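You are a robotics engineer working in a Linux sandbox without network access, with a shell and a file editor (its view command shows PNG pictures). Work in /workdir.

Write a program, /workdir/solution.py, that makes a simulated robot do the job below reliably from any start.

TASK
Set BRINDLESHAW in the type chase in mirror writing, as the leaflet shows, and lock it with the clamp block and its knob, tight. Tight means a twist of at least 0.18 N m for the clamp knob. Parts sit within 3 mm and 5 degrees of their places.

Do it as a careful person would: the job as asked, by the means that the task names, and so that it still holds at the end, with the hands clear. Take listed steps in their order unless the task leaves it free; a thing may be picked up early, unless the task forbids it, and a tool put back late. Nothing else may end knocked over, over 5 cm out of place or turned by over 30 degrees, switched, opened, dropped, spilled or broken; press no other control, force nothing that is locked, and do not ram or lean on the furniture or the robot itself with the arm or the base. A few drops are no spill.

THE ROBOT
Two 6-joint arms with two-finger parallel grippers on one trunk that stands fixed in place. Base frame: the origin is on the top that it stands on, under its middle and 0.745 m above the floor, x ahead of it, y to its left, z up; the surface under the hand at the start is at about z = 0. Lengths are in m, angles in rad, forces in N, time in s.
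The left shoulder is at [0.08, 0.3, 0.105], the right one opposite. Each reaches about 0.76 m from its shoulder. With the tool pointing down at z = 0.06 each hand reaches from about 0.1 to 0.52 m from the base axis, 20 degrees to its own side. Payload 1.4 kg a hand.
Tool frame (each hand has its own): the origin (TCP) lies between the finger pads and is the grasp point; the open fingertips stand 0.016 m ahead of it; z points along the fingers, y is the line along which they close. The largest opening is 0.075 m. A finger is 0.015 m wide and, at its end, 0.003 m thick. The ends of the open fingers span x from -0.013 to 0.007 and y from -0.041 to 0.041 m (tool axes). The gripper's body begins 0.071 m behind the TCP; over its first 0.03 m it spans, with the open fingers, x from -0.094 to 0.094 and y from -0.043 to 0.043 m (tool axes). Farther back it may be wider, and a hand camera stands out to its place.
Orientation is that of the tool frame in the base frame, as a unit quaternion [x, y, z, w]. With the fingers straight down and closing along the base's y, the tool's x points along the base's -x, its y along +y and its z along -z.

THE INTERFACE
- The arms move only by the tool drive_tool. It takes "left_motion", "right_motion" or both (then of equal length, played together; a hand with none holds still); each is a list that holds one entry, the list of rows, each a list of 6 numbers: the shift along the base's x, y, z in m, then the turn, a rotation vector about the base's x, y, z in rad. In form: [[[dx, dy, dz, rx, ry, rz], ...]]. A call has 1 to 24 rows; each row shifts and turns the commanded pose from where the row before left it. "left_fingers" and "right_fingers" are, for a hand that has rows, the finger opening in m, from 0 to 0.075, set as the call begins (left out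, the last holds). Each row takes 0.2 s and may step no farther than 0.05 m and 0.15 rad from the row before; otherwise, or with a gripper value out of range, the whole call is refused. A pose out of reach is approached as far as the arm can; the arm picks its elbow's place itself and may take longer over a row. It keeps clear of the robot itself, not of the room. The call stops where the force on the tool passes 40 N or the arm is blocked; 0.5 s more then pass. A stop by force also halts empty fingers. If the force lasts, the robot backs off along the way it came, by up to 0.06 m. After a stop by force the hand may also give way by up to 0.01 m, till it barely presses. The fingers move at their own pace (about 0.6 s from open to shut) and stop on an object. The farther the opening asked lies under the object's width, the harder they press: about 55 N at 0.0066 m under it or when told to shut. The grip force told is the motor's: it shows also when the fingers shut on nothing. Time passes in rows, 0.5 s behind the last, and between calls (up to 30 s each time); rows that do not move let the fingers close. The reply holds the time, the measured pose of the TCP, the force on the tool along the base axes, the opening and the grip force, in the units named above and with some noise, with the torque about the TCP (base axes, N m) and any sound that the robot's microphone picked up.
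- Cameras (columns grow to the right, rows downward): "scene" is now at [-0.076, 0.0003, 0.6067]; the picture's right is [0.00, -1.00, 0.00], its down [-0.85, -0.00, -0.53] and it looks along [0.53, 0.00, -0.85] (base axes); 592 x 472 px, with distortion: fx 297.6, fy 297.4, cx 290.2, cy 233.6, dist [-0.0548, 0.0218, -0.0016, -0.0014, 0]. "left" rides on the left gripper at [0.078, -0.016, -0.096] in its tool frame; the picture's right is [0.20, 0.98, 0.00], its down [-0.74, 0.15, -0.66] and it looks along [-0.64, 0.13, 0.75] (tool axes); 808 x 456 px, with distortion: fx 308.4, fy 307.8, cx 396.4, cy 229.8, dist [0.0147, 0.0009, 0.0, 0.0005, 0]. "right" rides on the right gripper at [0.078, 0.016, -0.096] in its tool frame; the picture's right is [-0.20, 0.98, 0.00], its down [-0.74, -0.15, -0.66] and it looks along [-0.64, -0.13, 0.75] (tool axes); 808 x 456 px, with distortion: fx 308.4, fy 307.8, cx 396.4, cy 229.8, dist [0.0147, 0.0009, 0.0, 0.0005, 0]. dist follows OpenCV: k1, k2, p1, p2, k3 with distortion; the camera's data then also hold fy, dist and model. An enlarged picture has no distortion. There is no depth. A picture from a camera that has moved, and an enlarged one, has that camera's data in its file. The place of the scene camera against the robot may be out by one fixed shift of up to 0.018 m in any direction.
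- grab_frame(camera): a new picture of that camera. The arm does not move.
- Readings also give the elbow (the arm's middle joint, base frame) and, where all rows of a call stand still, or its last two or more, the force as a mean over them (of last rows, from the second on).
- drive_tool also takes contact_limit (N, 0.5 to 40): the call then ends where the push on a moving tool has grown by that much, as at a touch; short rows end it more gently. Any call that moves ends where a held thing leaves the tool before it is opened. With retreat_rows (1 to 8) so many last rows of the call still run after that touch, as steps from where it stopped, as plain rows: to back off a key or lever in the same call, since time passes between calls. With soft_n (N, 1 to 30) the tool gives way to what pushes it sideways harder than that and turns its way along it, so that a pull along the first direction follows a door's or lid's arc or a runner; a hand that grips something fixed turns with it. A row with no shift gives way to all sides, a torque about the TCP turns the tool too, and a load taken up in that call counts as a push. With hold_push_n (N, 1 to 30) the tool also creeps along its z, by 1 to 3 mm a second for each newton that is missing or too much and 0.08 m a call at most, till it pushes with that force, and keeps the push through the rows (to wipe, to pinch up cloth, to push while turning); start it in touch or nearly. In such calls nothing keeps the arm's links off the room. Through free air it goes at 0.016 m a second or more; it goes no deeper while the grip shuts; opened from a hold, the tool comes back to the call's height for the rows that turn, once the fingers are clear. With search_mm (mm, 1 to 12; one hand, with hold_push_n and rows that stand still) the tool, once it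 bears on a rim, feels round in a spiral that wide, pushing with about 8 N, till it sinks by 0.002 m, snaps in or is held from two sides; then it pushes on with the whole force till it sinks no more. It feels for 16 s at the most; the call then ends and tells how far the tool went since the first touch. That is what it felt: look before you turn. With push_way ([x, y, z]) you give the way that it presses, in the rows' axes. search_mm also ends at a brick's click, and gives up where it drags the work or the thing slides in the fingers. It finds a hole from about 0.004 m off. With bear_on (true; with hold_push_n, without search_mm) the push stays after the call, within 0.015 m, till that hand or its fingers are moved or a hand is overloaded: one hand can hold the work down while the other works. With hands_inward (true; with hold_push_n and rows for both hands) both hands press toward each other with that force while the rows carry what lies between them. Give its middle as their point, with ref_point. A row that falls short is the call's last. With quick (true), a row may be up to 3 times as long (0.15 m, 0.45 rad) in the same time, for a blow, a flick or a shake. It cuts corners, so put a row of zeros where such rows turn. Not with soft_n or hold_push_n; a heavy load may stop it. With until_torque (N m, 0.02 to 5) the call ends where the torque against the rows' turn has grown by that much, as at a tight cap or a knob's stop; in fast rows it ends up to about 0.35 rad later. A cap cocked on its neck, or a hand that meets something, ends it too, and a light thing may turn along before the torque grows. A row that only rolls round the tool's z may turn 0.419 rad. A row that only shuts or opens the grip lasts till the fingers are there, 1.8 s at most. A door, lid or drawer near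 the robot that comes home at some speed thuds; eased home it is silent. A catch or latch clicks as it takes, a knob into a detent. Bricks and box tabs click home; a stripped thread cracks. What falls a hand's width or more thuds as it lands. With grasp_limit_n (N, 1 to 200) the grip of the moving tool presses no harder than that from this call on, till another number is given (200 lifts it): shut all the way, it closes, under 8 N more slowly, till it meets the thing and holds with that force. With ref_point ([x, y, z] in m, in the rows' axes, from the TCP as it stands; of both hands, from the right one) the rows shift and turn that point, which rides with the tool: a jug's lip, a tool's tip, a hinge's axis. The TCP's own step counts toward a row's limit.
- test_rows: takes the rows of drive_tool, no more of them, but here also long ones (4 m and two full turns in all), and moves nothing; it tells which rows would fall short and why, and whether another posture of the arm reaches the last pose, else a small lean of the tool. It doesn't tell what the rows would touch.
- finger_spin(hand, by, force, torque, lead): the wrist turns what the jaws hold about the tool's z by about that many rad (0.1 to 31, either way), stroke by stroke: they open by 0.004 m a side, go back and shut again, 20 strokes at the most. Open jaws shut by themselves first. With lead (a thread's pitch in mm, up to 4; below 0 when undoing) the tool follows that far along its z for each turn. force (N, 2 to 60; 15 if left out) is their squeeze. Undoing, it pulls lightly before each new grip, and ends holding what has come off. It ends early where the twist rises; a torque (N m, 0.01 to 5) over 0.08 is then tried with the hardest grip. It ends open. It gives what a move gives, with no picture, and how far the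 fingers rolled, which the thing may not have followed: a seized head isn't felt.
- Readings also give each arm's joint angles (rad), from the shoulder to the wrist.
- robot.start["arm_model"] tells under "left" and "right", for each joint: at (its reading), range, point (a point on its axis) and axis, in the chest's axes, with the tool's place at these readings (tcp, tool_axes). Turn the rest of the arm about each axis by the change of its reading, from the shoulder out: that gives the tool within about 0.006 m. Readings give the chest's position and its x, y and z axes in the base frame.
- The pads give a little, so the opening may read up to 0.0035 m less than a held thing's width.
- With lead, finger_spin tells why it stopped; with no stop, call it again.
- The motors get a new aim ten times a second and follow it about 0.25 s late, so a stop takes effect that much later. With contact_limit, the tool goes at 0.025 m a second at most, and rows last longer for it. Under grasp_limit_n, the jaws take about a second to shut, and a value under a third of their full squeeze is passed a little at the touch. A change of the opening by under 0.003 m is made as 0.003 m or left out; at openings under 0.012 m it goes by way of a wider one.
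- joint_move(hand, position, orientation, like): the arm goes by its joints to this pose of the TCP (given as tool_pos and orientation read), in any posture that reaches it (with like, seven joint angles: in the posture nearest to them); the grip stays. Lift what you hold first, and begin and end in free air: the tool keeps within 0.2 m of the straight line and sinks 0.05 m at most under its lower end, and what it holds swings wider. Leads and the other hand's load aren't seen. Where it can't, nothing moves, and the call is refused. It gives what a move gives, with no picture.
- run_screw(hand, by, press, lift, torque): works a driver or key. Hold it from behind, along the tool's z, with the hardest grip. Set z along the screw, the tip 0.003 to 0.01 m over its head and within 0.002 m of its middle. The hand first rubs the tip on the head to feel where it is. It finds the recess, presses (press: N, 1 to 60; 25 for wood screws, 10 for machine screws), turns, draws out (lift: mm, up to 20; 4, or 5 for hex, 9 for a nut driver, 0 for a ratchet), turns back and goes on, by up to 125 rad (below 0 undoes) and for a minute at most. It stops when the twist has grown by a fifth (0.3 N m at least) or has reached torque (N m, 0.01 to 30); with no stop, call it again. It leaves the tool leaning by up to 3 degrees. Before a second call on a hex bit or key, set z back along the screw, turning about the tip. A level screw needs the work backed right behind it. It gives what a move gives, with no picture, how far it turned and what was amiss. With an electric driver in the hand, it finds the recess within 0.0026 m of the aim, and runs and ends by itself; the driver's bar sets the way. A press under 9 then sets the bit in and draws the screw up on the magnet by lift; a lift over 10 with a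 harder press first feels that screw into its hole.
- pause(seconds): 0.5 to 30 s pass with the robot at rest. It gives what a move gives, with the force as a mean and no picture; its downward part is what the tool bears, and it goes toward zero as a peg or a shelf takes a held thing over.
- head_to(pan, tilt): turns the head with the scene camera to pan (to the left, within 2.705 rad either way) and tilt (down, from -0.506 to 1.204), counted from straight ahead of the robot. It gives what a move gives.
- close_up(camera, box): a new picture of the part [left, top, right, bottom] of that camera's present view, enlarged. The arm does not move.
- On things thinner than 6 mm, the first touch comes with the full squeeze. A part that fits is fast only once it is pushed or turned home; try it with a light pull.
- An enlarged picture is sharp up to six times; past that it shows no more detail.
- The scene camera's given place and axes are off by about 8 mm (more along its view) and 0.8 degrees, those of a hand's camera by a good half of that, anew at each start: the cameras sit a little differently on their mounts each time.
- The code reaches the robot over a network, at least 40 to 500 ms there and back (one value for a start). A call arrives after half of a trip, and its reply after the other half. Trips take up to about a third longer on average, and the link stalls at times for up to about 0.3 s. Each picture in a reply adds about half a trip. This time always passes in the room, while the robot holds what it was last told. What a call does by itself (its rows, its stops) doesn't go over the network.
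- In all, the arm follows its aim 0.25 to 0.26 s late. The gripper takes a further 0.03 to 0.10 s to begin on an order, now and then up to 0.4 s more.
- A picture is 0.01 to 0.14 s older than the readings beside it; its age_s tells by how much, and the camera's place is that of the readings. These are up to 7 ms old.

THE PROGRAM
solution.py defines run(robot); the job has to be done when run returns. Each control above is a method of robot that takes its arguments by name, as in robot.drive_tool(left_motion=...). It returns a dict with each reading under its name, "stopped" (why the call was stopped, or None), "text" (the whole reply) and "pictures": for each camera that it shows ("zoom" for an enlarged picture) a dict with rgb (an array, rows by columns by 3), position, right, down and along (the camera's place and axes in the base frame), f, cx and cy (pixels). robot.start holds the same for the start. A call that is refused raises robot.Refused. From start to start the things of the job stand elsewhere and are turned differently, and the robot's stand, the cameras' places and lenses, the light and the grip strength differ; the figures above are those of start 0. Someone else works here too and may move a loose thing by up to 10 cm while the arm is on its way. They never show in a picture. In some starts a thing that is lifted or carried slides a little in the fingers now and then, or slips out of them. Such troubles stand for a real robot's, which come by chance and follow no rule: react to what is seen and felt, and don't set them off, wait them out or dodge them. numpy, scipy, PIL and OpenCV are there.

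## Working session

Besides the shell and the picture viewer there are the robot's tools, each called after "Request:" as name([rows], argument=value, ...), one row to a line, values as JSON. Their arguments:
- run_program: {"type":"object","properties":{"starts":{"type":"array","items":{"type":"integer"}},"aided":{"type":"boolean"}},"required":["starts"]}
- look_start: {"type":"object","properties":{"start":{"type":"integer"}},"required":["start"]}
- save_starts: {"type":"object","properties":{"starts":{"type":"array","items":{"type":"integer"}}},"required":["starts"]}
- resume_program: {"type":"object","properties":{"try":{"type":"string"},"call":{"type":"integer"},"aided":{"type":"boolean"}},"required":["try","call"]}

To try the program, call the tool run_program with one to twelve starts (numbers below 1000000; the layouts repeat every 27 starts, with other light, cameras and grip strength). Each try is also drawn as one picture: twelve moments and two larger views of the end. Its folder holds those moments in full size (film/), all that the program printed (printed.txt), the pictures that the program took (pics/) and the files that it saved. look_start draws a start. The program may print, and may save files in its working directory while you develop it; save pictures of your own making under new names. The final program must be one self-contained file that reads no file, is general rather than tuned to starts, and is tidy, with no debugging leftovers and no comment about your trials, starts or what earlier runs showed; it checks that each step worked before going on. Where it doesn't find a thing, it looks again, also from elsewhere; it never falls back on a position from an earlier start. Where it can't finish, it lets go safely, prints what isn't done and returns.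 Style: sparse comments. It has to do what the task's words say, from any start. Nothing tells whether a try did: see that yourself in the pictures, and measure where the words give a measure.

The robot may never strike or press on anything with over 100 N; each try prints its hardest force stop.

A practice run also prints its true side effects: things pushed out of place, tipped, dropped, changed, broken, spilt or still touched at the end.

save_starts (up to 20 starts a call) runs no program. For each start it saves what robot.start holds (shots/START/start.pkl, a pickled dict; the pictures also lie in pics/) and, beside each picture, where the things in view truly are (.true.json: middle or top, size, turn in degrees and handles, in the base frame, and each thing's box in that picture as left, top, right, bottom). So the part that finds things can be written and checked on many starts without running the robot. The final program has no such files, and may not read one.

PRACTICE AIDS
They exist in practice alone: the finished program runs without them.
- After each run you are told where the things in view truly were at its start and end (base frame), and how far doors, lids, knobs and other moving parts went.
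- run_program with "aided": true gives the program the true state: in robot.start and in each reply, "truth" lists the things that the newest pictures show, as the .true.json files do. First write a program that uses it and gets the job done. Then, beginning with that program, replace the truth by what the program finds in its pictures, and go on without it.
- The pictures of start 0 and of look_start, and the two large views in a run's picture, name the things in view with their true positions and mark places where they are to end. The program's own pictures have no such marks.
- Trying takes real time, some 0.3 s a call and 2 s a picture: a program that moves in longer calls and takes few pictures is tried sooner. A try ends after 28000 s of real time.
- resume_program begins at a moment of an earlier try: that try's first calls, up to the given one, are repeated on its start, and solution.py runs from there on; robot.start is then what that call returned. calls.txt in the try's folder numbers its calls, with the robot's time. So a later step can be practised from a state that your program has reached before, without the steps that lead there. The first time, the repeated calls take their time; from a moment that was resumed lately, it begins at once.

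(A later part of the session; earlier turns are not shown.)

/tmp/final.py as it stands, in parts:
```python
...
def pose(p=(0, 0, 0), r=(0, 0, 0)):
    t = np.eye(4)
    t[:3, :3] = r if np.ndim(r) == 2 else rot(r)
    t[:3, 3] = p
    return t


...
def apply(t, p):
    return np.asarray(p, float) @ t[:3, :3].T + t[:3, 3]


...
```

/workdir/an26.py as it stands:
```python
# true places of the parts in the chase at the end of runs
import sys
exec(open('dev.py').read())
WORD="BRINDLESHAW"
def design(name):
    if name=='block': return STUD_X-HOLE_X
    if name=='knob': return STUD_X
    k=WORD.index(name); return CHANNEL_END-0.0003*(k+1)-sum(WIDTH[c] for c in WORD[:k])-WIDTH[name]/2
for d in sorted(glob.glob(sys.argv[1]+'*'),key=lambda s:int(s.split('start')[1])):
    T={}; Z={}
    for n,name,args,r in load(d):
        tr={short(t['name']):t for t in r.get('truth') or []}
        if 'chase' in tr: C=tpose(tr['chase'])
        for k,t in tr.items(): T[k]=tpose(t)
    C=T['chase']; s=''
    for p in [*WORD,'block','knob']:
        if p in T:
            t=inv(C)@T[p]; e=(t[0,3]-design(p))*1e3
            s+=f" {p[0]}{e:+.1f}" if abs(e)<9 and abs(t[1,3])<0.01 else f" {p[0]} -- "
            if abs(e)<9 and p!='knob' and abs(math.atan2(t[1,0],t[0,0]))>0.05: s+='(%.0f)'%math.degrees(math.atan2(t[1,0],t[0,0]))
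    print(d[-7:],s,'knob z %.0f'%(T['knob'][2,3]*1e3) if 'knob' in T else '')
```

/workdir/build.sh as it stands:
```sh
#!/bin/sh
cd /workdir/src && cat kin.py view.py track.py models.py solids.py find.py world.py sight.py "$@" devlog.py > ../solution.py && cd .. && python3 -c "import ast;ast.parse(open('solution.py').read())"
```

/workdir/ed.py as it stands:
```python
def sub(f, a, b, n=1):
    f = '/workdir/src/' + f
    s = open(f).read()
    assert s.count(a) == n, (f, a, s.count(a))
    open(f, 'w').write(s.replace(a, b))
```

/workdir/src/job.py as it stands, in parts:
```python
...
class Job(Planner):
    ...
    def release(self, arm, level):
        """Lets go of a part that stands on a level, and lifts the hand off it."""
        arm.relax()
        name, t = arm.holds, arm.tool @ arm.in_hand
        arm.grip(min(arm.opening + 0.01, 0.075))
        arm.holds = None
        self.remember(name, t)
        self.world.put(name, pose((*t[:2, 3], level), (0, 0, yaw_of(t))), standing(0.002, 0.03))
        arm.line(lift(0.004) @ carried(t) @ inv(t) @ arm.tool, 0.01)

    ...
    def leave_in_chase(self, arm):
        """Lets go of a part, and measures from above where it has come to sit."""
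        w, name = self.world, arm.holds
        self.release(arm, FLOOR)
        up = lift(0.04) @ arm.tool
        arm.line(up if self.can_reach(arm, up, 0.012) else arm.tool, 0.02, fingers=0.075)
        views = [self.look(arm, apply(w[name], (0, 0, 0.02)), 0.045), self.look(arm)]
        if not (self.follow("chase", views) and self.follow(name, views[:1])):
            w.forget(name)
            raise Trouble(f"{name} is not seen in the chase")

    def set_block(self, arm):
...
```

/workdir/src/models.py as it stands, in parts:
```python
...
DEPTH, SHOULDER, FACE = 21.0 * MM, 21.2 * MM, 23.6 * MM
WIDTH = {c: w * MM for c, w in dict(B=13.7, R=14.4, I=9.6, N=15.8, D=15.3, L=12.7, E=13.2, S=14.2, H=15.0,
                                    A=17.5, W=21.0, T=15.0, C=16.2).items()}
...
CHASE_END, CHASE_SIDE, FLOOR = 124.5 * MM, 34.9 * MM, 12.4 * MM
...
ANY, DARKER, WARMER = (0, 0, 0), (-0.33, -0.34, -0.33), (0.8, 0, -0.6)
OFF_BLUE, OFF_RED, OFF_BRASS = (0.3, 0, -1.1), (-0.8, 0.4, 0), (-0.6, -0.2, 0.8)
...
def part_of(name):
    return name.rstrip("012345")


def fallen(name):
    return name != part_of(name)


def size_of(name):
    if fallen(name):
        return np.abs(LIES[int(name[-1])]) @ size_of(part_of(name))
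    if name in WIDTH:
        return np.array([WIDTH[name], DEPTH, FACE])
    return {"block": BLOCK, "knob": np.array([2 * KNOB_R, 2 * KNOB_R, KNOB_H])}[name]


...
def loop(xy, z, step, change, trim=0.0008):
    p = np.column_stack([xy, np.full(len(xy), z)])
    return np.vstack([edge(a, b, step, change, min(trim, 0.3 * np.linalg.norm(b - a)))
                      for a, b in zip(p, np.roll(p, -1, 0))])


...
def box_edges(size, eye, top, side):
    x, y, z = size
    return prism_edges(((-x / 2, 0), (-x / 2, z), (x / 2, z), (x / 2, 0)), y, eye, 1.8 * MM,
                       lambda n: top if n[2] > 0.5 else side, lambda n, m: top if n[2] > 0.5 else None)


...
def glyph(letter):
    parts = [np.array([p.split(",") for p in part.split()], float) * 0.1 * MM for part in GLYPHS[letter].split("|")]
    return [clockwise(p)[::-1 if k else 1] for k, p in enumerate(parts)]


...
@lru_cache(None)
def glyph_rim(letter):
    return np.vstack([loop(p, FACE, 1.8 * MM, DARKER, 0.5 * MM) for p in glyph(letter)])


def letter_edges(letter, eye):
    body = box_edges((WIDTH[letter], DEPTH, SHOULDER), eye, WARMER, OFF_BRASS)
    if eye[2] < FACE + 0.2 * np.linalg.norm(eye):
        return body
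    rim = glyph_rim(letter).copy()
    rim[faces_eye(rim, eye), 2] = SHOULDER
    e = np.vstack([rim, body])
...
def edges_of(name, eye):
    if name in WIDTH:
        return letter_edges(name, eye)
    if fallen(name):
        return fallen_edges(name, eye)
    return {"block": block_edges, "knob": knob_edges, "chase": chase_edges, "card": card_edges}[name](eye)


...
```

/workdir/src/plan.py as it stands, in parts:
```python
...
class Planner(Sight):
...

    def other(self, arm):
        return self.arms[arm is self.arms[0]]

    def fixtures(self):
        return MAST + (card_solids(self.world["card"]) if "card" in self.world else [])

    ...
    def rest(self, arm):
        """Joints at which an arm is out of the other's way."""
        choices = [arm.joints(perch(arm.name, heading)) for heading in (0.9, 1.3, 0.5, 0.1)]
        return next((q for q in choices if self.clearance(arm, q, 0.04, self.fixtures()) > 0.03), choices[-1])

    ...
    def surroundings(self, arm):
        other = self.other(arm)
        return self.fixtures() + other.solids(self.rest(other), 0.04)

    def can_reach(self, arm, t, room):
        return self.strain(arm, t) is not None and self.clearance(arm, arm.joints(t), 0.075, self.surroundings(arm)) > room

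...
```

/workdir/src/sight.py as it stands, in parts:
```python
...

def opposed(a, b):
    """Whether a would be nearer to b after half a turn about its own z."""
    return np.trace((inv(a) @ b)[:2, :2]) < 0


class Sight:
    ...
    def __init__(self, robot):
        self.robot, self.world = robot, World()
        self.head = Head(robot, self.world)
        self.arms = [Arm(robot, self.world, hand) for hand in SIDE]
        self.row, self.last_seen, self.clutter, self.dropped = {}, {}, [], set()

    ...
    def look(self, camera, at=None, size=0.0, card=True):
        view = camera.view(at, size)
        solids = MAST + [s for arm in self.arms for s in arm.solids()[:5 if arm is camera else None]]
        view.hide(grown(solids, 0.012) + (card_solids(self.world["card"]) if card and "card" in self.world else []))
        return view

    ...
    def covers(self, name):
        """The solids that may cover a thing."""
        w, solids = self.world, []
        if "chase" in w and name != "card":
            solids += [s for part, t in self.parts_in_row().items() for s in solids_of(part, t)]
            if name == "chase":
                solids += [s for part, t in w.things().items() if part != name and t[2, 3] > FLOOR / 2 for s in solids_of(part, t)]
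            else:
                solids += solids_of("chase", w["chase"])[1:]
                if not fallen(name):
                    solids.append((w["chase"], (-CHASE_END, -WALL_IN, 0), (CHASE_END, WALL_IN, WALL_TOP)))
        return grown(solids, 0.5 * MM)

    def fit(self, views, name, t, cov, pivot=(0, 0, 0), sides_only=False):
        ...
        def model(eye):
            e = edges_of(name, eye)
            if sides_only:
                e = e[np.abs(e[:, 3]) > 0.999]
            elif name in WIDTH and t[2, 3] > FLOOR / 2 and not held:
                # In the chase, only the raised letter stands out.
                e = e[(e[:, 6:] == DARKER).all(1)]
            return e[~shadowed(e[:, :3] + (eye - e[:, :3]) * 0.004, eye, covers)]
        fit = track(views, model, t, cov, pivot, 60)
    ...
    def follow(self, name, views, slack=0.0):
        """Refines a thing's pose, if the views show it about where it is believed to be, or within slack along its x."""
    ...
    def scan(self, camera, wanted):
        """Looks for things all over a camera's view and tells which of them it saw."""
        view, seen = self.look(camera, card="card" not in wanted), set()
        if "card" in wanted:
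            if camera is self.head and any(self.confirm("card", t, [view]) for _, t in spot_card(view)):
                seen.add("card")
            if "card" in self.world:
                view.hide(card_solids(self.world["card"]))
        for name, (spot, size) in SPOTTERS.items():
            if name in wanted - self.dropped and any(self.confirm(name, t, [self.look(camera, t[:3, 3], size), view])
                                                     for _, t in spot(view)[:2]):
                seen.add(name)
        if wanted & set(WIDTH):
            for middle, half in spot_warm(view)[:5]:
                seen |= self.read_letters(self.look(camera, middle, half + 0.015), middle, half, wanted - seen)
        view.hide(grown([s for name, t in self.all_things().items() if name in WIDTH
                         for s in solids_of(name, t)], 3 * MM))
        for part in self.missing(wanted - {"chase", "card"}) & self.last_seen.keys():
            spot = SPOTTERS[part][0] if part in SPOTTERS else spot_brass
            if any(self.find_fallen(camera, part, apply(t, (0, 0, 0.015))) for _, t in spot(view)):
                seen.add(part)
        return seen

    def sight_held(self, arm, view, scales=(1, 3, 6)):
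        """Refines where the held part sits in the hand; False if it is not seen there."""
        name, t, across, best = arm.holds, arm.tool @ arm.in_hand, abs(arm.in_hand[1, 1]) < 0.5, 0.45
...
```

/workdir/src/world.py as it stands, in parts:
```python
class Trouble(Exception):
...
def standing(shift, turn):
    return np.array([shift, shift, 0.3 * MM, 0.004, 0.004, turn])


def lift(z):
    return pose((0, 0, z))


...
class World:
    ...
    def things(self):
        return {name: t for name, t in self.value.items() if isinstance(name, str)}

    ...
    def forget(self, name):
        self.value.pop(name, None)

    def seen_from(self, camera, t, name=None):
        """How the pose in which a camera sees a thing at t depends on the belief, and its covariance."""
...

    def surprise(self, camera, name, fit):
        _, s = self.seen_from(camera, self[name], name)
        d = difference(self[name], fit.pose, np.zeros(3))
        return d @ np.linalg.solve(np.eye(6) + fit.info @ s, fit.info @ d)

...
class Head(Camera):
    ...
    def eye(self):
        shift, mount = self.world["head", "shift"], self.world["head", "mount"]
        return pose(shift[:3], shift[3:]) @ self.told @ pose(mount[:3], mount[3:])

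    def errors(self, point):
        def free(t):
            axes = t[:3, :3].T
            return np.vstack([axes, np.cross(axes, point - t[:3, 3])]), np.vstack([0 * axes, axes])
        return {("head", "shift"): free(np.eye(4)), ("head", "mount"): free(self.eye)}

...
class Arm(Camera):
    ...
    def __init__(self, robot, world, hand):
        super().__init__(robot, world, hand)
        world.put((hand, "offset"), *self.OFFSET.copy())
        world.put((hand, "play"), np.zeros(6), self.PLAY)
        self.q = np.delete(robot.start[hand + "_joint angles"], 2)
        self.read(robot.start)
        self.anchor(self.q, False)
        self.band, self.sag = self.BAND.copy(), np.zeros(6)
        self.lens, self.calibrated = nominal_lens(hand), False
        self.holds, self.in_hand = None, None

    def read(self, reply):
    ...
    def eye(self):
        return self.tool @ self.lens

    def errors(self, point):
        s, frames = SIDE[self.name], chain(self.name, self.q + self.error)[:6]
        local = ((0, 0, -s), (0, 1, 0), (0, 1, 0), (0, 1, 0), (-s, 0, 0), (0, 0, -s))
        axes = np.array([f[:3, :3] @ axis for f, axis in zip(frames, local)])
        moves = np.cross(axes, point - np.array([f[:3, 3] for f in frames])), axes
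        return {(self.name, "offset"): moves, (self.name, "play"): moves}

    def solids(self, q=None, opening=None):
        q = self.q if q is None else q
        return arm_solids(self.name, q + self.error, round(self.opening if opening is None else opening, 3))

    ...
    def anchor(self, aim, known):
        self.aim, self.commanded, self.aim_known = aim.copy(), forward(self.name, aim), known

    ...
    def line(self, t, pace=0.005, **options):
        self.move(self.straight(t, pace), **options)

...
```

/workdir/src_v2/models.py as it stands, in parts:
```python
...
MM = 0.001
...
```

```bash
cd /workdir && cp -r src src_v7 && python3 - <<'E'
from ed import sub
sub('models.py','''def glyph_rim(letter):
    return np.vstack([loop(p, FACE, 1.8 * MM, DARKER, 0.5 * MM) for p in glyph(letter)])


def letter_edges(letter, eye):
    body = box_edges((WIDTH[letter], DEPTH, SHOULDER), eye, WARMER, OFF_BRASS)
    if eye[2] < FACE + 0.2 * np.linalg.norm(eye):
        return body
    rim = glyph_rim(letter).copy()
''','''def glyph_rim(letter, step=1.8 * MM):
    return np.vstack([loop(p, FACE, step, DARKER, 0.5 * MM) for p in glyph(letter)])


def letter_edges(letter, eye, in_chase=False):
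    """In the chase, only the raised letter stands out."""
    body = np.zeros((0, 9)) if in_chase else box_edges((WIDTH[letter], DEPTH, SHOULDER), eye, WARMER, OFF_BRASS)
    if eye[2] < FACE + 0.2 * np.linalg.norm(eye):
        return body
    rim = (glyph_rim(letter, 0.9 * MM) if in_chase else glyph_rim(letter)).copy()
''')
sub('sight.py','''            e = edges_of(name, eye)
            if sides_only:
                e = e[np.abs(e[:, 3]) > 0.999]
            elif name in WIDTH and t[2, 3] > FLOOR / 2 and not held:
                # In the chase, only the raised letter stands out.
                e = e[(e[:, 6:] == DARKER).all(1)]
''','''            e = letter_edges(name, eye, raised(t) and not held) if name in WIDTH else edges_of(name, eye)
            if sides_only:
                e = e[np.abs(e[:, 3]) > 0.999]
''')
sub('models.py','''    if name in WIDTH:
        return letter_edges(name, eye)
    if fallen(name):
        return fallen_edges''','''    if fallen(name):
        return fallen_edges''')
sub('sight.py','''def opposed(a, b):''','''def raised(t):
    """Whether a thing stands higher than a tray's floor, that is, in the chase."""
    return t[2, 3] > FLOOR / 2


def opposed(a, b):''')
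sub('sight.py','''if part != name and t[2, 3] > FLOOR / 2 for s''','''if part != name and raised(t) for s''')
sub('sight.py','''                seen.add(part)
        return seen
''','''                seen.add(part)
        if "chase" in self.world and any(raised(t) for name, t in self.world.things().items() if part_of(name) in seen):
            self.follow("chase", [view])
        return seen
''')
sub('sight.py','''        self.row, self.last_seen''','''        self.arms[0].other, self.arms[1].other = self.arms[::-1]
        self.row, self.last_seen''')
sub('world.py','''        self.holds, self.in_hand = None, None
''','''        self.holds, self.in_hand, self.other = None, None, None
''')
sub('world.py','''                self.anchor(self.q, False)
                return stop''','''                for arm in (self, self.other):
                    arm.anchor(arm.q, False)
                return stop''')
sub('world.py','''    def surprise(self, camera''','''    def tie(self, name, arm):
        """Lets a thing that an arm has put down share that arm's errors."""
        s, h = self.slot[name], -np.diag([1, 1, 0, 0, 0, 1]) @ self.seen_from(arm, self[name])[0]
        h[:, s] = np.eye(6)
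        self.cov[s] = h @ self.cov
        self.cov[:, s] = self.cov @ h.T

    def surprise(self, camera''')
sub('job.py','''standing(0.002, 0.03))
''','''standing(0.0025, 0.04))
        self.world.tie(name, arm)
''')
sub('job.py','''        up = lift(0.04) @ arm.tool
        arm.line(up if self.can_reach(arm, up, 0.012) else arm.tool, 0.02, fingers=0.075)
        views = [self.look(arm, apply(w[name], (0, 0, 0.02)), 0.045), self.look(arm)]
        if not (self.follow("chase", views) and self.follow(name, views[:1])):
            w.forget(name)
            raise Trouble(f"{name} is not seen in the chase")
''','''        above = arm.tool
        for shift in ((0, 0, 0.04), (-0.04, 0, 0.04), (0.02, 0, 0.01)):
            t = pose(w["chase"][:3, :3] @ shift) @ above
            arm.line(t if self.can_reach(arm, t, 0.012) else arm.tool, 0.02, fingers=0.075)
            views = [self.look(arm, apply(w[name], (0, 0, 0.02)), 0.045), self.look(arm)]
            if self.follow("chase", views) and self.follow(name, views[:1]):
                return
        w.forget(name)
        raise Trouble(f"{name} is not seen in the chase")
''')
import re
for f in ('plan.py','job.py'):
    s=open('src/'+f).read()
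    s=s.replace('''    def other(self, arm):
        return self.arms[arm is self.arms[0]]

''','')
    s=s.replace('''        other = self.other(arm)
        return self.fixtures() + other.solids(self.rest(other), 0.04)''','''        return self.fixtures() + arm.other.solids(self.rest(arm.other), 0.04)''')
    s=s.replace('self.other(arm)','arm.other')
    open('src/'+f,'w').write(s)
E
grep -n "other(" src/*.py | grep -v "^src/e"; grep -n "edges_of" src/*.py *.py | grep -v "^sol" | head; cat src/droptest.py; ./build.sh plan.py job.py
```

```text
src/models.py:260:def edges_of(name, eye):
src/sight.py:88:            e = letter_edges(name, eye, raised(t) and not held) if name in WIDTH else edges_of(name, eye)
an24.py:23:                e=edges_of(n,eye); return e[~shadowed(e[:,:3]+(eye-e[:,:3])*0.004,eye,covers)]
an46.py:10:        fit=track([view],lambda e:edges_of(name,e),t,np.diag(spread)**2+np.outer(ray,ray),piv,60,rounds)
an46.py:45:    e=edges_of(name,apply(inv(fit.pose),v.eye[:3,3]))


_rng = np.random.default_rng()
_todo = set(_rng.choice(list(WORD), 4, replace=False)) | set(DROP_ALSO) if "DROP_ALSO" in globals() else set(_rng.choice(list(WORD), 5, replace=False))
_pick = Job.pick


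def _dropping(self, name):
    _pick(self, name)
    if name in _todo:
        _todo.discard(name)
        arm = next(a for a in self.arms if a.holds)
        at = apply(arm.tool @ arm.in_hand, (0, 0, 0.012))
        for k in range(30):
            a = _rng.uniform(0, 2 * math.pi)
            tilt = _rng.uniform(0.45, 0.9) * np.array([math.cos(a), math.sin(a), 0]) * (1 - k / 40)
            t = pose(at, tilt) @ pose(-at) @ arm.tool
            if self.can_reach(arm, t, 0.02):
                break
        before = arm.tool
        note("DROPPING", name, tilt * 57.3)
        arm.drive(arm.straight(t, 0.01))
        arm.grip(arm.opening + 0.012)
        arm.drive(arm.straight(lift(0.01) @ before, 0.01))
        raise Stopped("test drop")


Job.pick = _dropping
```

Request:
run_program(starts=[62,58,68,70,72,73], aided=true)

```text
start 62: the program ran to its end; ended at 1136 s after 716 calls; force stops 0; side effects: none; picture: runs/028_start62/film.png
truly, at the start (base frame, m): type chase middle [0.182, -0.065, 0.02], turned -114.0 degrees; letter b type middle [0.26, -0.353, 0.016], turned -113.0 degrees; letter r type middle [0.267, 0.18, 0.016], turned -107.0 degrees; letter i type middle [0.237, 0.268, 0.016], turned -107.0 degrees; letter n type middle [0.28, -0.307, 0.016], turned -113.0 degrees; letter d type middle [0.329, -0.328, 0.016], turned -113.0 degrees; letter l type middle [0.31, -0.374, 0.016], turned -113.0 degrees; letter e type middle [0.311, 0.324, 0.016], turned -107.0 degrees; letter s type middle [0.349, -0.282, 0.016], turned -113.0 degrees; letter h type middle [0.281, 0.228, 0.016], turned -107.0 degrees; letter a type middle [0.252, 0.316, 0.016], turned -107.0 degrees; letter w type middle [0.222, 0.22, 0.016], turned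 -107.0 degrees; clamp block middle [0.438, -0.122, 0.011], turned 42.0 degrees; clamp knob middle [0.31, -0.03, 0.009], turned 25.0 degrees; letter t type middle [0.296, 0.276, 0.016], turned -107.0 degrees; right type tray middle [0.295, -0.341, 0.006], turned -113.0 degrees
truly, at the end (base frame, m): type chase middle [0.182, -0.065, 0.02], turned -114.0 degrees; letter b type middle [0.138, -0.161, 0.024], turned -114.0 degrees; letter r type middle [0.144, -0.148, 0.024], turned -114.0 degrees; letter i type middle [0.149, -0.138, 0.024], turned -114.0 degrees; letter n type middle [0.154, -0.126, 0.024], turned -114.0 degrees; letter d type middle [0.16, -0.112, 0.024], turned -114.0 degrees; letter l type middle [0.166, -0.099, 0.024], turned -114.0 degrees; letter e type middle [0.171, -0.087, 0.024], turned -114.0 degrees; letter s type middle [0.177, -0.074, 0.024], turned -114.0 degrees; letter h type middle [0.183, -0.061, 0.024], turned -113.0 degrees; letter a type middle [0.19, -0.046, 0.024], turned -113.0 degrees; letter w type middle [0.198, -0.028, 0.024], turned -113.0 degrees; clamp block middle [0.215, 0.01, 0.022], turned -114.0 degrees; clamp knob middle [0.221, 0.023, 0.042], turned 86.0 degrees; letter c type middle [0.291, -0.42, 0.016], turned -113.0 degrees; right type tray middle [0.295, -0.341, 0.006], turned -113.0 degrees
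BRINDLESHAW is set and the knob is tight.
real seconds 931 cpu 57 calls 716 troubles at [506]

start 58: the program ran to its end; ended at 1057 s after 652 calls; force stops 0; side effects: none; picture: runs/028_start58/film.png
truly, at the start (base frame, m): type chase middle [0.165, 0.035, 0.02], turned -102.0 degrees; letter b type middle [0.336, -0.285, 0.016], turned -103.0 degrees; letter r type middle [0.268, 0.276, 0.016], turned -80.0 degrees; letter i type middle [0.201, 0.341, 0.016], turned -80.0 degrees; letter n type middle [0.347, -0.236, 0.016], turned -103.0 degrees; letter d type middle [0.4, -0.248, 0.016], turned -103.0 degrees; letter l type middle [0.389, -0.297, 0.016], turned -103.0 degrees; letter s type middle [0.411, -0.199, 0.016], turned -103.0 degrees; letter h type middle [0.259, 0.325, 0.016], turned -80.0 degrees; letter w type middle [0.21, 0.291, 0.016], turned -80.0 degrees; clamp block middle [0.392, 0.167, 0.011], turned -85.0 degrees; clamp knob middle [0.141, -0.154, 0.009], turned 81.0 degrees; letter c type middle [0.378, -0.345, 0.016], turned -103.0 degrees; right type tray middle [0.368, -0.266, 0.006], turned -103.0 degrees; letter t type middle [0.25, 0.375, 0.016], turned -80.0 degrees; left type tray middle [0.228, 0.345, 0.006], turned -80.0 degrees
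truly, at the end (base frame, m): type chase middle [0.165, 0.035, 0.02], turned -102.0 degrees; letter b type middle [0.143, -0.068, 0.024], turned -102.0 degrees; letter r type middle [0.146, -0.055, 0.024], turned -102.0 degrees; letter i type middle [0.149, -0.043, 0.024], turned -102.0 degrees; letter n type middle [0.151, -0.03, 0.024], turned -102.0 degrees; letter d type middle [0.154, -0.014, 0.024], turned -102.0 degrees; letter l type middle [0.157, 0.0, 0.024], turned -102.0 degrees; letter e type middle [0.16, 0.012, 0.024], turned -102.0 degrees; letter s type middle [0.163, 0.026, 0.024], turned -101.0 degrees; letter h type middle [0.166, 0.04, 0.024], turned -101.0 degrees; letter a type middle [0.169, 0.056, 0.024], turned -101.0 degrees; letter w type middle [0.174, 0.075, 0.024], turned -101.0 degrees; clamp block middle [0.182, 0.115, 0.022], turned -102.0 degrees; clamp knob middle [0.185, 0.13, 0.042], turned 42.0 degrees; letter t type middle [0.25, 0.375, 0.016], turned -80.0 degrees; left type tray middle [0.228, 0.345, 0.006], turned -80.0 degrees
BRINDLESHAW is set and the knob is tight.
real seconds 871 cpu 54 calls 652 troubles at [290]

start 68: the program ran to its end; ended at 1121 s after 729 calls; force stops 0; side effects: none; picture: runs/028_start68/film.png
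truly, at the start (base frame, m): type chase middle [0.188, -0.101, 0.02], turned 163.0 degrees; letter b type middle [0.244, -0.454, 0.016], turned -88.0 degrees; letter r type middle [0.229, 0.03, 0.016], turned -89.0 degrees; letter i type middle [0.173, 0.104, 0.016], turned -89.0 degrees; letter n type middle [0.242, -0.404, 0.016], turned -88.0 degrees; letter d type middle [0.296, -0.403, 0.016], turned -88.0 degrees; letter l type middle [0.298, -0.453, 0.016], turned -88.0 degrees; letter e type middle [0.225, 0.18, 0.016], turned -89.0 degrees; letter s type middle [0.295, -0.353, 0.016], turned -88.0 degrees; letter h type middle [0.227, 0.08, 0.016], turned -89.0 degrees; letter a type middle [0.172, 0.154, 0.016], turned -89.0 degrees; letter w type middle [0.174, 0.054, 0.016], turned -89.0 degrees; clamp block middle [0.408, -0.263, 0.011], turned 85.0 degrees; letter c type middle [0.3, -0.503, 0.016], turned -88.0 degrees; right type tray middle [0.27, -0.429, 0.006], turned -88.0 degrees; letter t type middle [0.226, 0.13, 0.016], turned -89.0 degrees
truly, at the end (base frame, m): type chase middle [0.188, -0.101, 0.02], turned 163.0 degrees; letter b type middle [0.087, -0.069, 0.024], turned 162.0 degrees; letter r type middle [0.1, -0.073, 0.024], turned 162.0 degrees; letter i type middle [0.112, -0.077, 0.024], turned 162.0 degrees; letter n type middle [0.124, -0.081, 0.024], turned 162.0 degrees; letter d type middle [0.139, -0.086, 0.024], turned 163.0 degrees; letter l type middle [0.152, -0.09, 0.024], turned 163.0 degrees; letter e type middle [0.165, -0.093, 0.024], turned 163.0 degrees; letter s type middle [0.178, -0.097, 0.024], turned 163.0 degrees; letter h type middle [0.192, -0.102, 0.024], turned 163.0 degrees; letter a type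 middle [0.207, -0.107, 0.024], turned 163.0 degrees; letter w type middle [0.226, -0.113, 0.024], turned 163.0 degrees; clamp block middle [0.266, -0.126, 0.022], turned 163.0 degrees; clamp knob middle [0.28, -0.13, 0.042], turned -167.0 degrees; right type tray middle [0.27, -0.429, 0.006], turned -88.0 degrees; letter c type middle [0.3, -0.503, 0.016], turned -88.0 degrees
BRINDLESHAW is set and the knob is tight.
real seconds 936 cpu 67 calls 729 troubles at [366]

start 70: the program ran to its end; ended at 1338 s after 836 calls; force stops 0; side effects: none; picture: runs/028_start70/film.png
truly, at the start (base frame, m): type chase middle [0.226, -0.178, 0.02], turned -96.0 degrees; letter b type middle [0.117, -0.544, 0.016], turned -75.0 degrees; letter r type middle [0.251, 0.057, 0.016], turned -112.0 degrees; letter i type middle [0.23, 0.147, 0.016], turned -112.0 degrees; letter n type middle [0.103, -0.496, 0.016], turned -75.0 degrees; letter d type middle [0.156, -0.481, 0.016], turned -75.0 degrees; letter l type middle [0.169, -0.53, 0.016], turned -75.0 degrees; letter e type middle [0.308, 0.196, 0.016], turned -112.0 degrees; letter s type middle [0.143, -0.433, 0.016], turned -75.0 degrees; letter h type middle [0.27, 0.103, 0.016], turned -112.0 degrees; letter a type middle [0.248, 0.193, 0.016], turned -112.0 degrees; letter w type middle [0.211, 0.101, 0.016], turned -112.0 degrees; clamp block middle [0.408, -0.015, 0.011], turned 142.0 degrees; clamp knob middle [0.449, -0.453, 0.009], turned -21.0 degrees; leaflet middle [0.56, -0.2, 0.133], turned -89.0 degrees; letter t type middle [0.289, 0.15, 0.016], turned -112.0 degrees
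truly, at the end (base frame, m): type chase middle [0.225, -0.177, 0.02], turned -96.0 degrees; letter b type middle [0.214, -0.283, 0.024], turned -96.0 degrees; letter r type middle [0.216, -0.269, 0.024], turned -96.0 degrees; letter i type middle [0.217, -0.257, 0.024], turned -96.0 degrees; letter n type middle [0.218, -0.244, 0.024], turned -96.0 degrees; letter d type middle [0.22, -0.229, 0.024], turned -96.0 degrees; letter l type middle [0.221, -0.215, 0.024], turned -96.0 degrees; letter e type middle [0.222, -0.202, 0.024], turned -96.0 degrees; letter s type middle [0.224, -0.188, 0.024], turned -96.0 degrees; letter h type middle [0.225, -0.174, 0.024], turned -96.0 degrees; letter a type middle [0.226, -0.157, 0.024], turned -96.0 degrees; letter w type middle [0.229, -0.138, 0.024], turned -96.0 degrees; clamp block middle [0.233, -0.097, 0.022], turned -96.0 degrees; clamp knob middle [0.234, -0.081, 0.042], turned 121.0 degrees; right type tray middle [0.136, -0.513, 0.006], turned -75.0 degrees; letter c type middle [0.182, -0.578, 0.016], turned -75.0 degrees
BRINDLESHAW is set and the knob is tight.
real seconds 1129 cpu 62 calls 836 troubles at []

start 72: the program ran to its end; ended at 885 s after 588 calls; force stops 0; side effects: none; picture: runs/028_start72/film.png
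truly, at the start (base frame, m): type chase middle [0.245, -0.218, 0.02], turned 124.0 degrees; letter b type middle [0.202, 0.132, 0.016], turned 79.0 degrees; letter r type middle [0.06, -0.459, 0.016], turned 94.0 degrees; letter i type middle [0.119, -0.53, 0.016], turned 94.0 degrees; letter n type middle [0.192, 0.083, 0.016], turned 79.0 degrees; letter d type middle [0.139, 0.094, 0.016], turned 79.0 degrees; letter l type middle [0.149, 0.143, 0.016], turned 79.0 degrees; letter e type middle [0.07, -0.608, 0.016], turned 94.0 degrees; letter s type middle [0.129, 0.045, 0.016], turned 79.0 degrees; letter h type middle [0.064, -0.508, 0.016], turned 94.0 degrees; letter a type middle [0.122, -0.58, 0.016], turned 94.0 degrees; letter w type middle [0.116, -0.48, 0.016], turned 94.0 degrees; clamp knob middle [0.06, -0.094, 0.009], turned -91.0 degrees; letter c type middle [0.159, 0.192, 0.016], turned 79.0 degrees; right type tray middle [0.17, 0.113, 0.006], turned 79.0 degrees; left type tray middle [0.092, -0.532, 0.006], turned 94.0 degrees
truly, at the end (base frame, m): type chase middle [0.244, -0.218, 0.02], turned 124.0 degrees; letter b type middle [0.185, -0.131, 0.024], turned 124.0 degrees; letter r type middle [0.192, -0.143, 0.024], turned 124.0 degrees; letter i type middle [0.199, -0.152, 0.024], turned 124.0 degrees; letter n type middle [0.207, -0.163, 0.024], turned 124.0 degrees; letter d type middle [0.215, -0.176, 0.024], turned 124.0 degrees; letter l type middle [0.223, -0.187, 0.024], turned 124.0 degrees; letter e type middle [0.23, -0.198, 0.024], turned 124.0 degrees; letter s type middle [0.238, -0.209, 0.024], turned 124.0 degrees; letter h type middle [0.247, -0.221, 0.024], turned 124.0 degrees; letter a type middle [0.255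, -0.235, 0.024], turned 124.0 degrees; letter w type middle [0.266, -0.251, 0.024], turned 124.0 degrees; clamp block middle [0.291, -0.286, 0.022], turned 124.0 degrees; clamp knob middle [0.299, -0.298, 0.042], turned 167.0 degrees; left type tray middle [0.092, -0.532, 0.006], turned 94.0 degrees; letter t type middle [0.067, -0.558, 0.016], turned 94.0 degrees
BRINDLESHAW is set and the knob is tight.
real seconds 810 cpu 48 calls 588 troubles at []

start 73: the program ran to its end; ended at 941 s after 624 calls; force stops 0; side effects: none; picture: runs/028_start73/film.png
truly, at the start (base frame, m): type chase middle [0.237, -0.241, 0.02], turned -129.0 degrees; letter b type middle [0.177, -0.527, 0.016], turned -115.0 degrees; letter r type middle [0.373, -0.022, 0.016], turned -87.0 degrees; letter i type middle [0.316, 0.051, 0.016], turned -87.0 degrees; letter n type middle [0.198, -0.482, 0.016], turned -115.0 degrees; letter l type middle [0.226, -0.55, 0.016], turned -115.0 degrees; letter e type middle [0.367, 0.128, 0.016], turned -87.0 degrees; letter h type middle [0.371, 0.028, 0.016], turned -87.0 degrees; letter a type middle [0.314, 0.101, 0.016], turned -87.0 degrees; letter w type middle [0.318, 0.001, 0.016], turned -87.0 degrees; clamp block middle [0.108, -0.01, 0.011], turned 132.0 degrees; clamp knob middle [0.412, -0.427, 0.009], turned 138.0 degrees; letter t type middle [0.369, 0.078, 0.016], turned -87.0 degrees; leaflet middle [0.575, -0.114, 0.133], turned -93.0 degrees; left type tray middle [0.343, 0.052, 0.006], turned -87.0 degrees; right type tray middle [0.212, -0.516, 0.006], turned -115.0 degrees
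truly, at the end (base frame, m): type chase middle [0.237, -0.241, 0.02], turned -129.0 degrees; letter b type middle [0.171, -0.324, 0.024], turned -128.0 degrees; letter r type middle [0.18, -0.313, 0.024], turned -129.0 degrees; letter i type middle [0.188, -0.304, 0.024], turned -129.0 degrees; letter n type middle [0.196, -0.294, 0.024], turned -129.0 degrees; letter d type middle [0.205, -0.281, 0.024], turned -129.0 degrees; letter l type middle [0.214, -0.271, 0.024], turned -129.0 degrees; letter e type middle [0.222, -0.26, 0.024], turned -129.0 degrees; letter s type middle [0.231, -0.25, 0.024], turned -129.0 degrees; letter h type middle [0.24, -0.238, 0.024], turned -129.0 degrees; letter a type middle [0.25, -0.226, 0.024], turned -129.0 degrees; letter w type middle [0.262, -0.21, 0.024], turned -129.0 degrees; clamp block middle [0.289, -0.177, 0.022], turned -129.0 degrees; clamp knob middle [0.297, -0.166, 0.042], turned -114.0 degrees; right type tray middle [0.212, -0.516, 0.006], turned -115.0 degrees; letter c type middle [0.204, -0.595, 0.016], turned -115.0 degrees
BRINDLESHAW is set and the knob is tight.
real seconds 831 cpu 53 calls 624 troubles at [495]
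```

```bash
cd /workdir; python3 an26.py runs/028_ | cut -c1-220; grep -n "TROUBLE\|STOPPED\|WRONG\|MOVED" runs/028_start*/notes.txt | cut -c1-170; grep -h "follow [A-Z] " runs/028_start*/notes.txt | awk '$6<60 || $4<0.7 {print $3,$4,$6}' | sort | tr '\n' ';'
```

```text
start58  B-0.9 R+0.1 I+0.0 N-0.1 D-0.6 L-0.6 E+0.3 S-0.0 H+0.6 A+0.9 W+0.8 b+0.7 k+0.4 knob z 33
start62  B-0.7 R-0.6 I+0.5 N+0.5 D+1.1 L+1.1 E+1.4 S+1.0 H+1.6 A+1.6 W+1.5 b+0.5 k+1.2 knob z 33
start68  B-0.3 R+0.4 I+0.1 N+0.4 D+0.5 L+1.2 E+1.1 S+1.5 H+1.6 A+2.3 W+1.9 b+0.5 k+1.0 knob z 33
start70  B+0.3 R+0.5 I+0.8 N+0.7 D+1.5 L+1.7 E+2.0 S+1.8 H+2.7 A+2.2 W+2.6 b+2.1 k+1.1 knob z 33
start72  B-1.2 R-0.7 I+0.3 N-0.3 D+0.3 L+1.0 E+1.2 S+1.6 H+1.5 A+2.0 W+2.1 b-0.2 k+0.4 knob z 33
start73  B-0.2 R-0.1 I+0.2 N+0.4 D+0.5 L+1.3 E+1.0 S+1.6 H+1.5 A+2.4 W+2.0 b-0.0 k+1.5 knob z 33
runs/028_start58/notes.txt:431:290 TROUBLE E cannot be set from here
runs/028_start58/notes.txt:813:629 STOPPED stopped in row 13 (left hand): the torque grew by the amount asked; the commanded pose is now the measured one [   39.7  -191.1
runs/028_start62/notes.txt:58:18 MOVED 41 card
runs/028_start62/notes.txt:731:506 TROUBLE block cannot be set from here
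runs/028_start62/notes.txt:844:604 STOPPED stopped in row 20 (right hand): the torque grew by the amount asked; the commanded pose is now the measured one [  1.4 -57.1  7
runs/028_start68/notes.txt:57:17 MOVED 40 card
runs/028_start68/notes.txt:396:366 TROUBLE L is not where it was
runs/028_start68/notes.txt:794:707 STOPPED stopped in row 15 (right hand): the held thing left the tool; the commanded pose is now the measured one [  -0.2 -124.6  143.2 
runs/028_start70/notes.txt:957:747 STOPPED stopped in row 13 (right hand): the held thing left the tool; the commanded pose is now the measured one [ -45.3 -160.7  179.3 
runs/028_start70/notes.txt:969:761 STOPPED stopped in row 13 (right hand): the held thing left the tool; the commanded pose is now the measured one [ -44.5 -155.8  175.9 
runs/028_start70/notes.txt:983:776 STOPPED stopped in row 14 (right hand): the held thing left the tool; the commanded pose is now the measured one [ -33.2 -149.9  163.9 
runs/028_start70/notes.txt:998:793 STOPPED stopped in row 14 (right hand): the held thing left the tool; the commanded pose is now the measured one [ -30.5 -146.9  166.6 
runs/028_start70/notes.txt:1015:813 STOPPED stopped in row 16 (right hand): the held thing left the tool; the commanded pose is now the measured one [  -3.5 -109.3  126.5
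runs/028_start72/notes.txt:70:31 MOVED 106 B
runs/028_start72/notes.txt:72:31 MOVED 61 L
runs/028_start72/notes.txt:74:31 MOVED 44 D
runs/028_start72/notes.txt:132:66 MOVED 220 B
runs/028_start72/notes.txt:650:478 STOPPED stopped in row 18 (right hand): the torque grew by the amount asked; the commanded pose is now the measured one [ -3.3  76.4 -6
runs/028_start73/notes.txt:724:495 MOVED 4490 knob
runs/028_start73/notes.txt:726:495 TROUBLE knob lies elsewhere
I 0.86 48;I 0.87 52;I 0.88 50;I 0.9 50;I 0.91 50;I 0.95 51;L 0.04 97;L 0.88 54;L 0.88 54;L 0.9 54;L 0.94 54;L 0.98 54;L 1.0 36;S 0.86 50;S 0.87 49;S 0.87 50;S 0.88 50;S 0.91 50;S 0.92 50;
```

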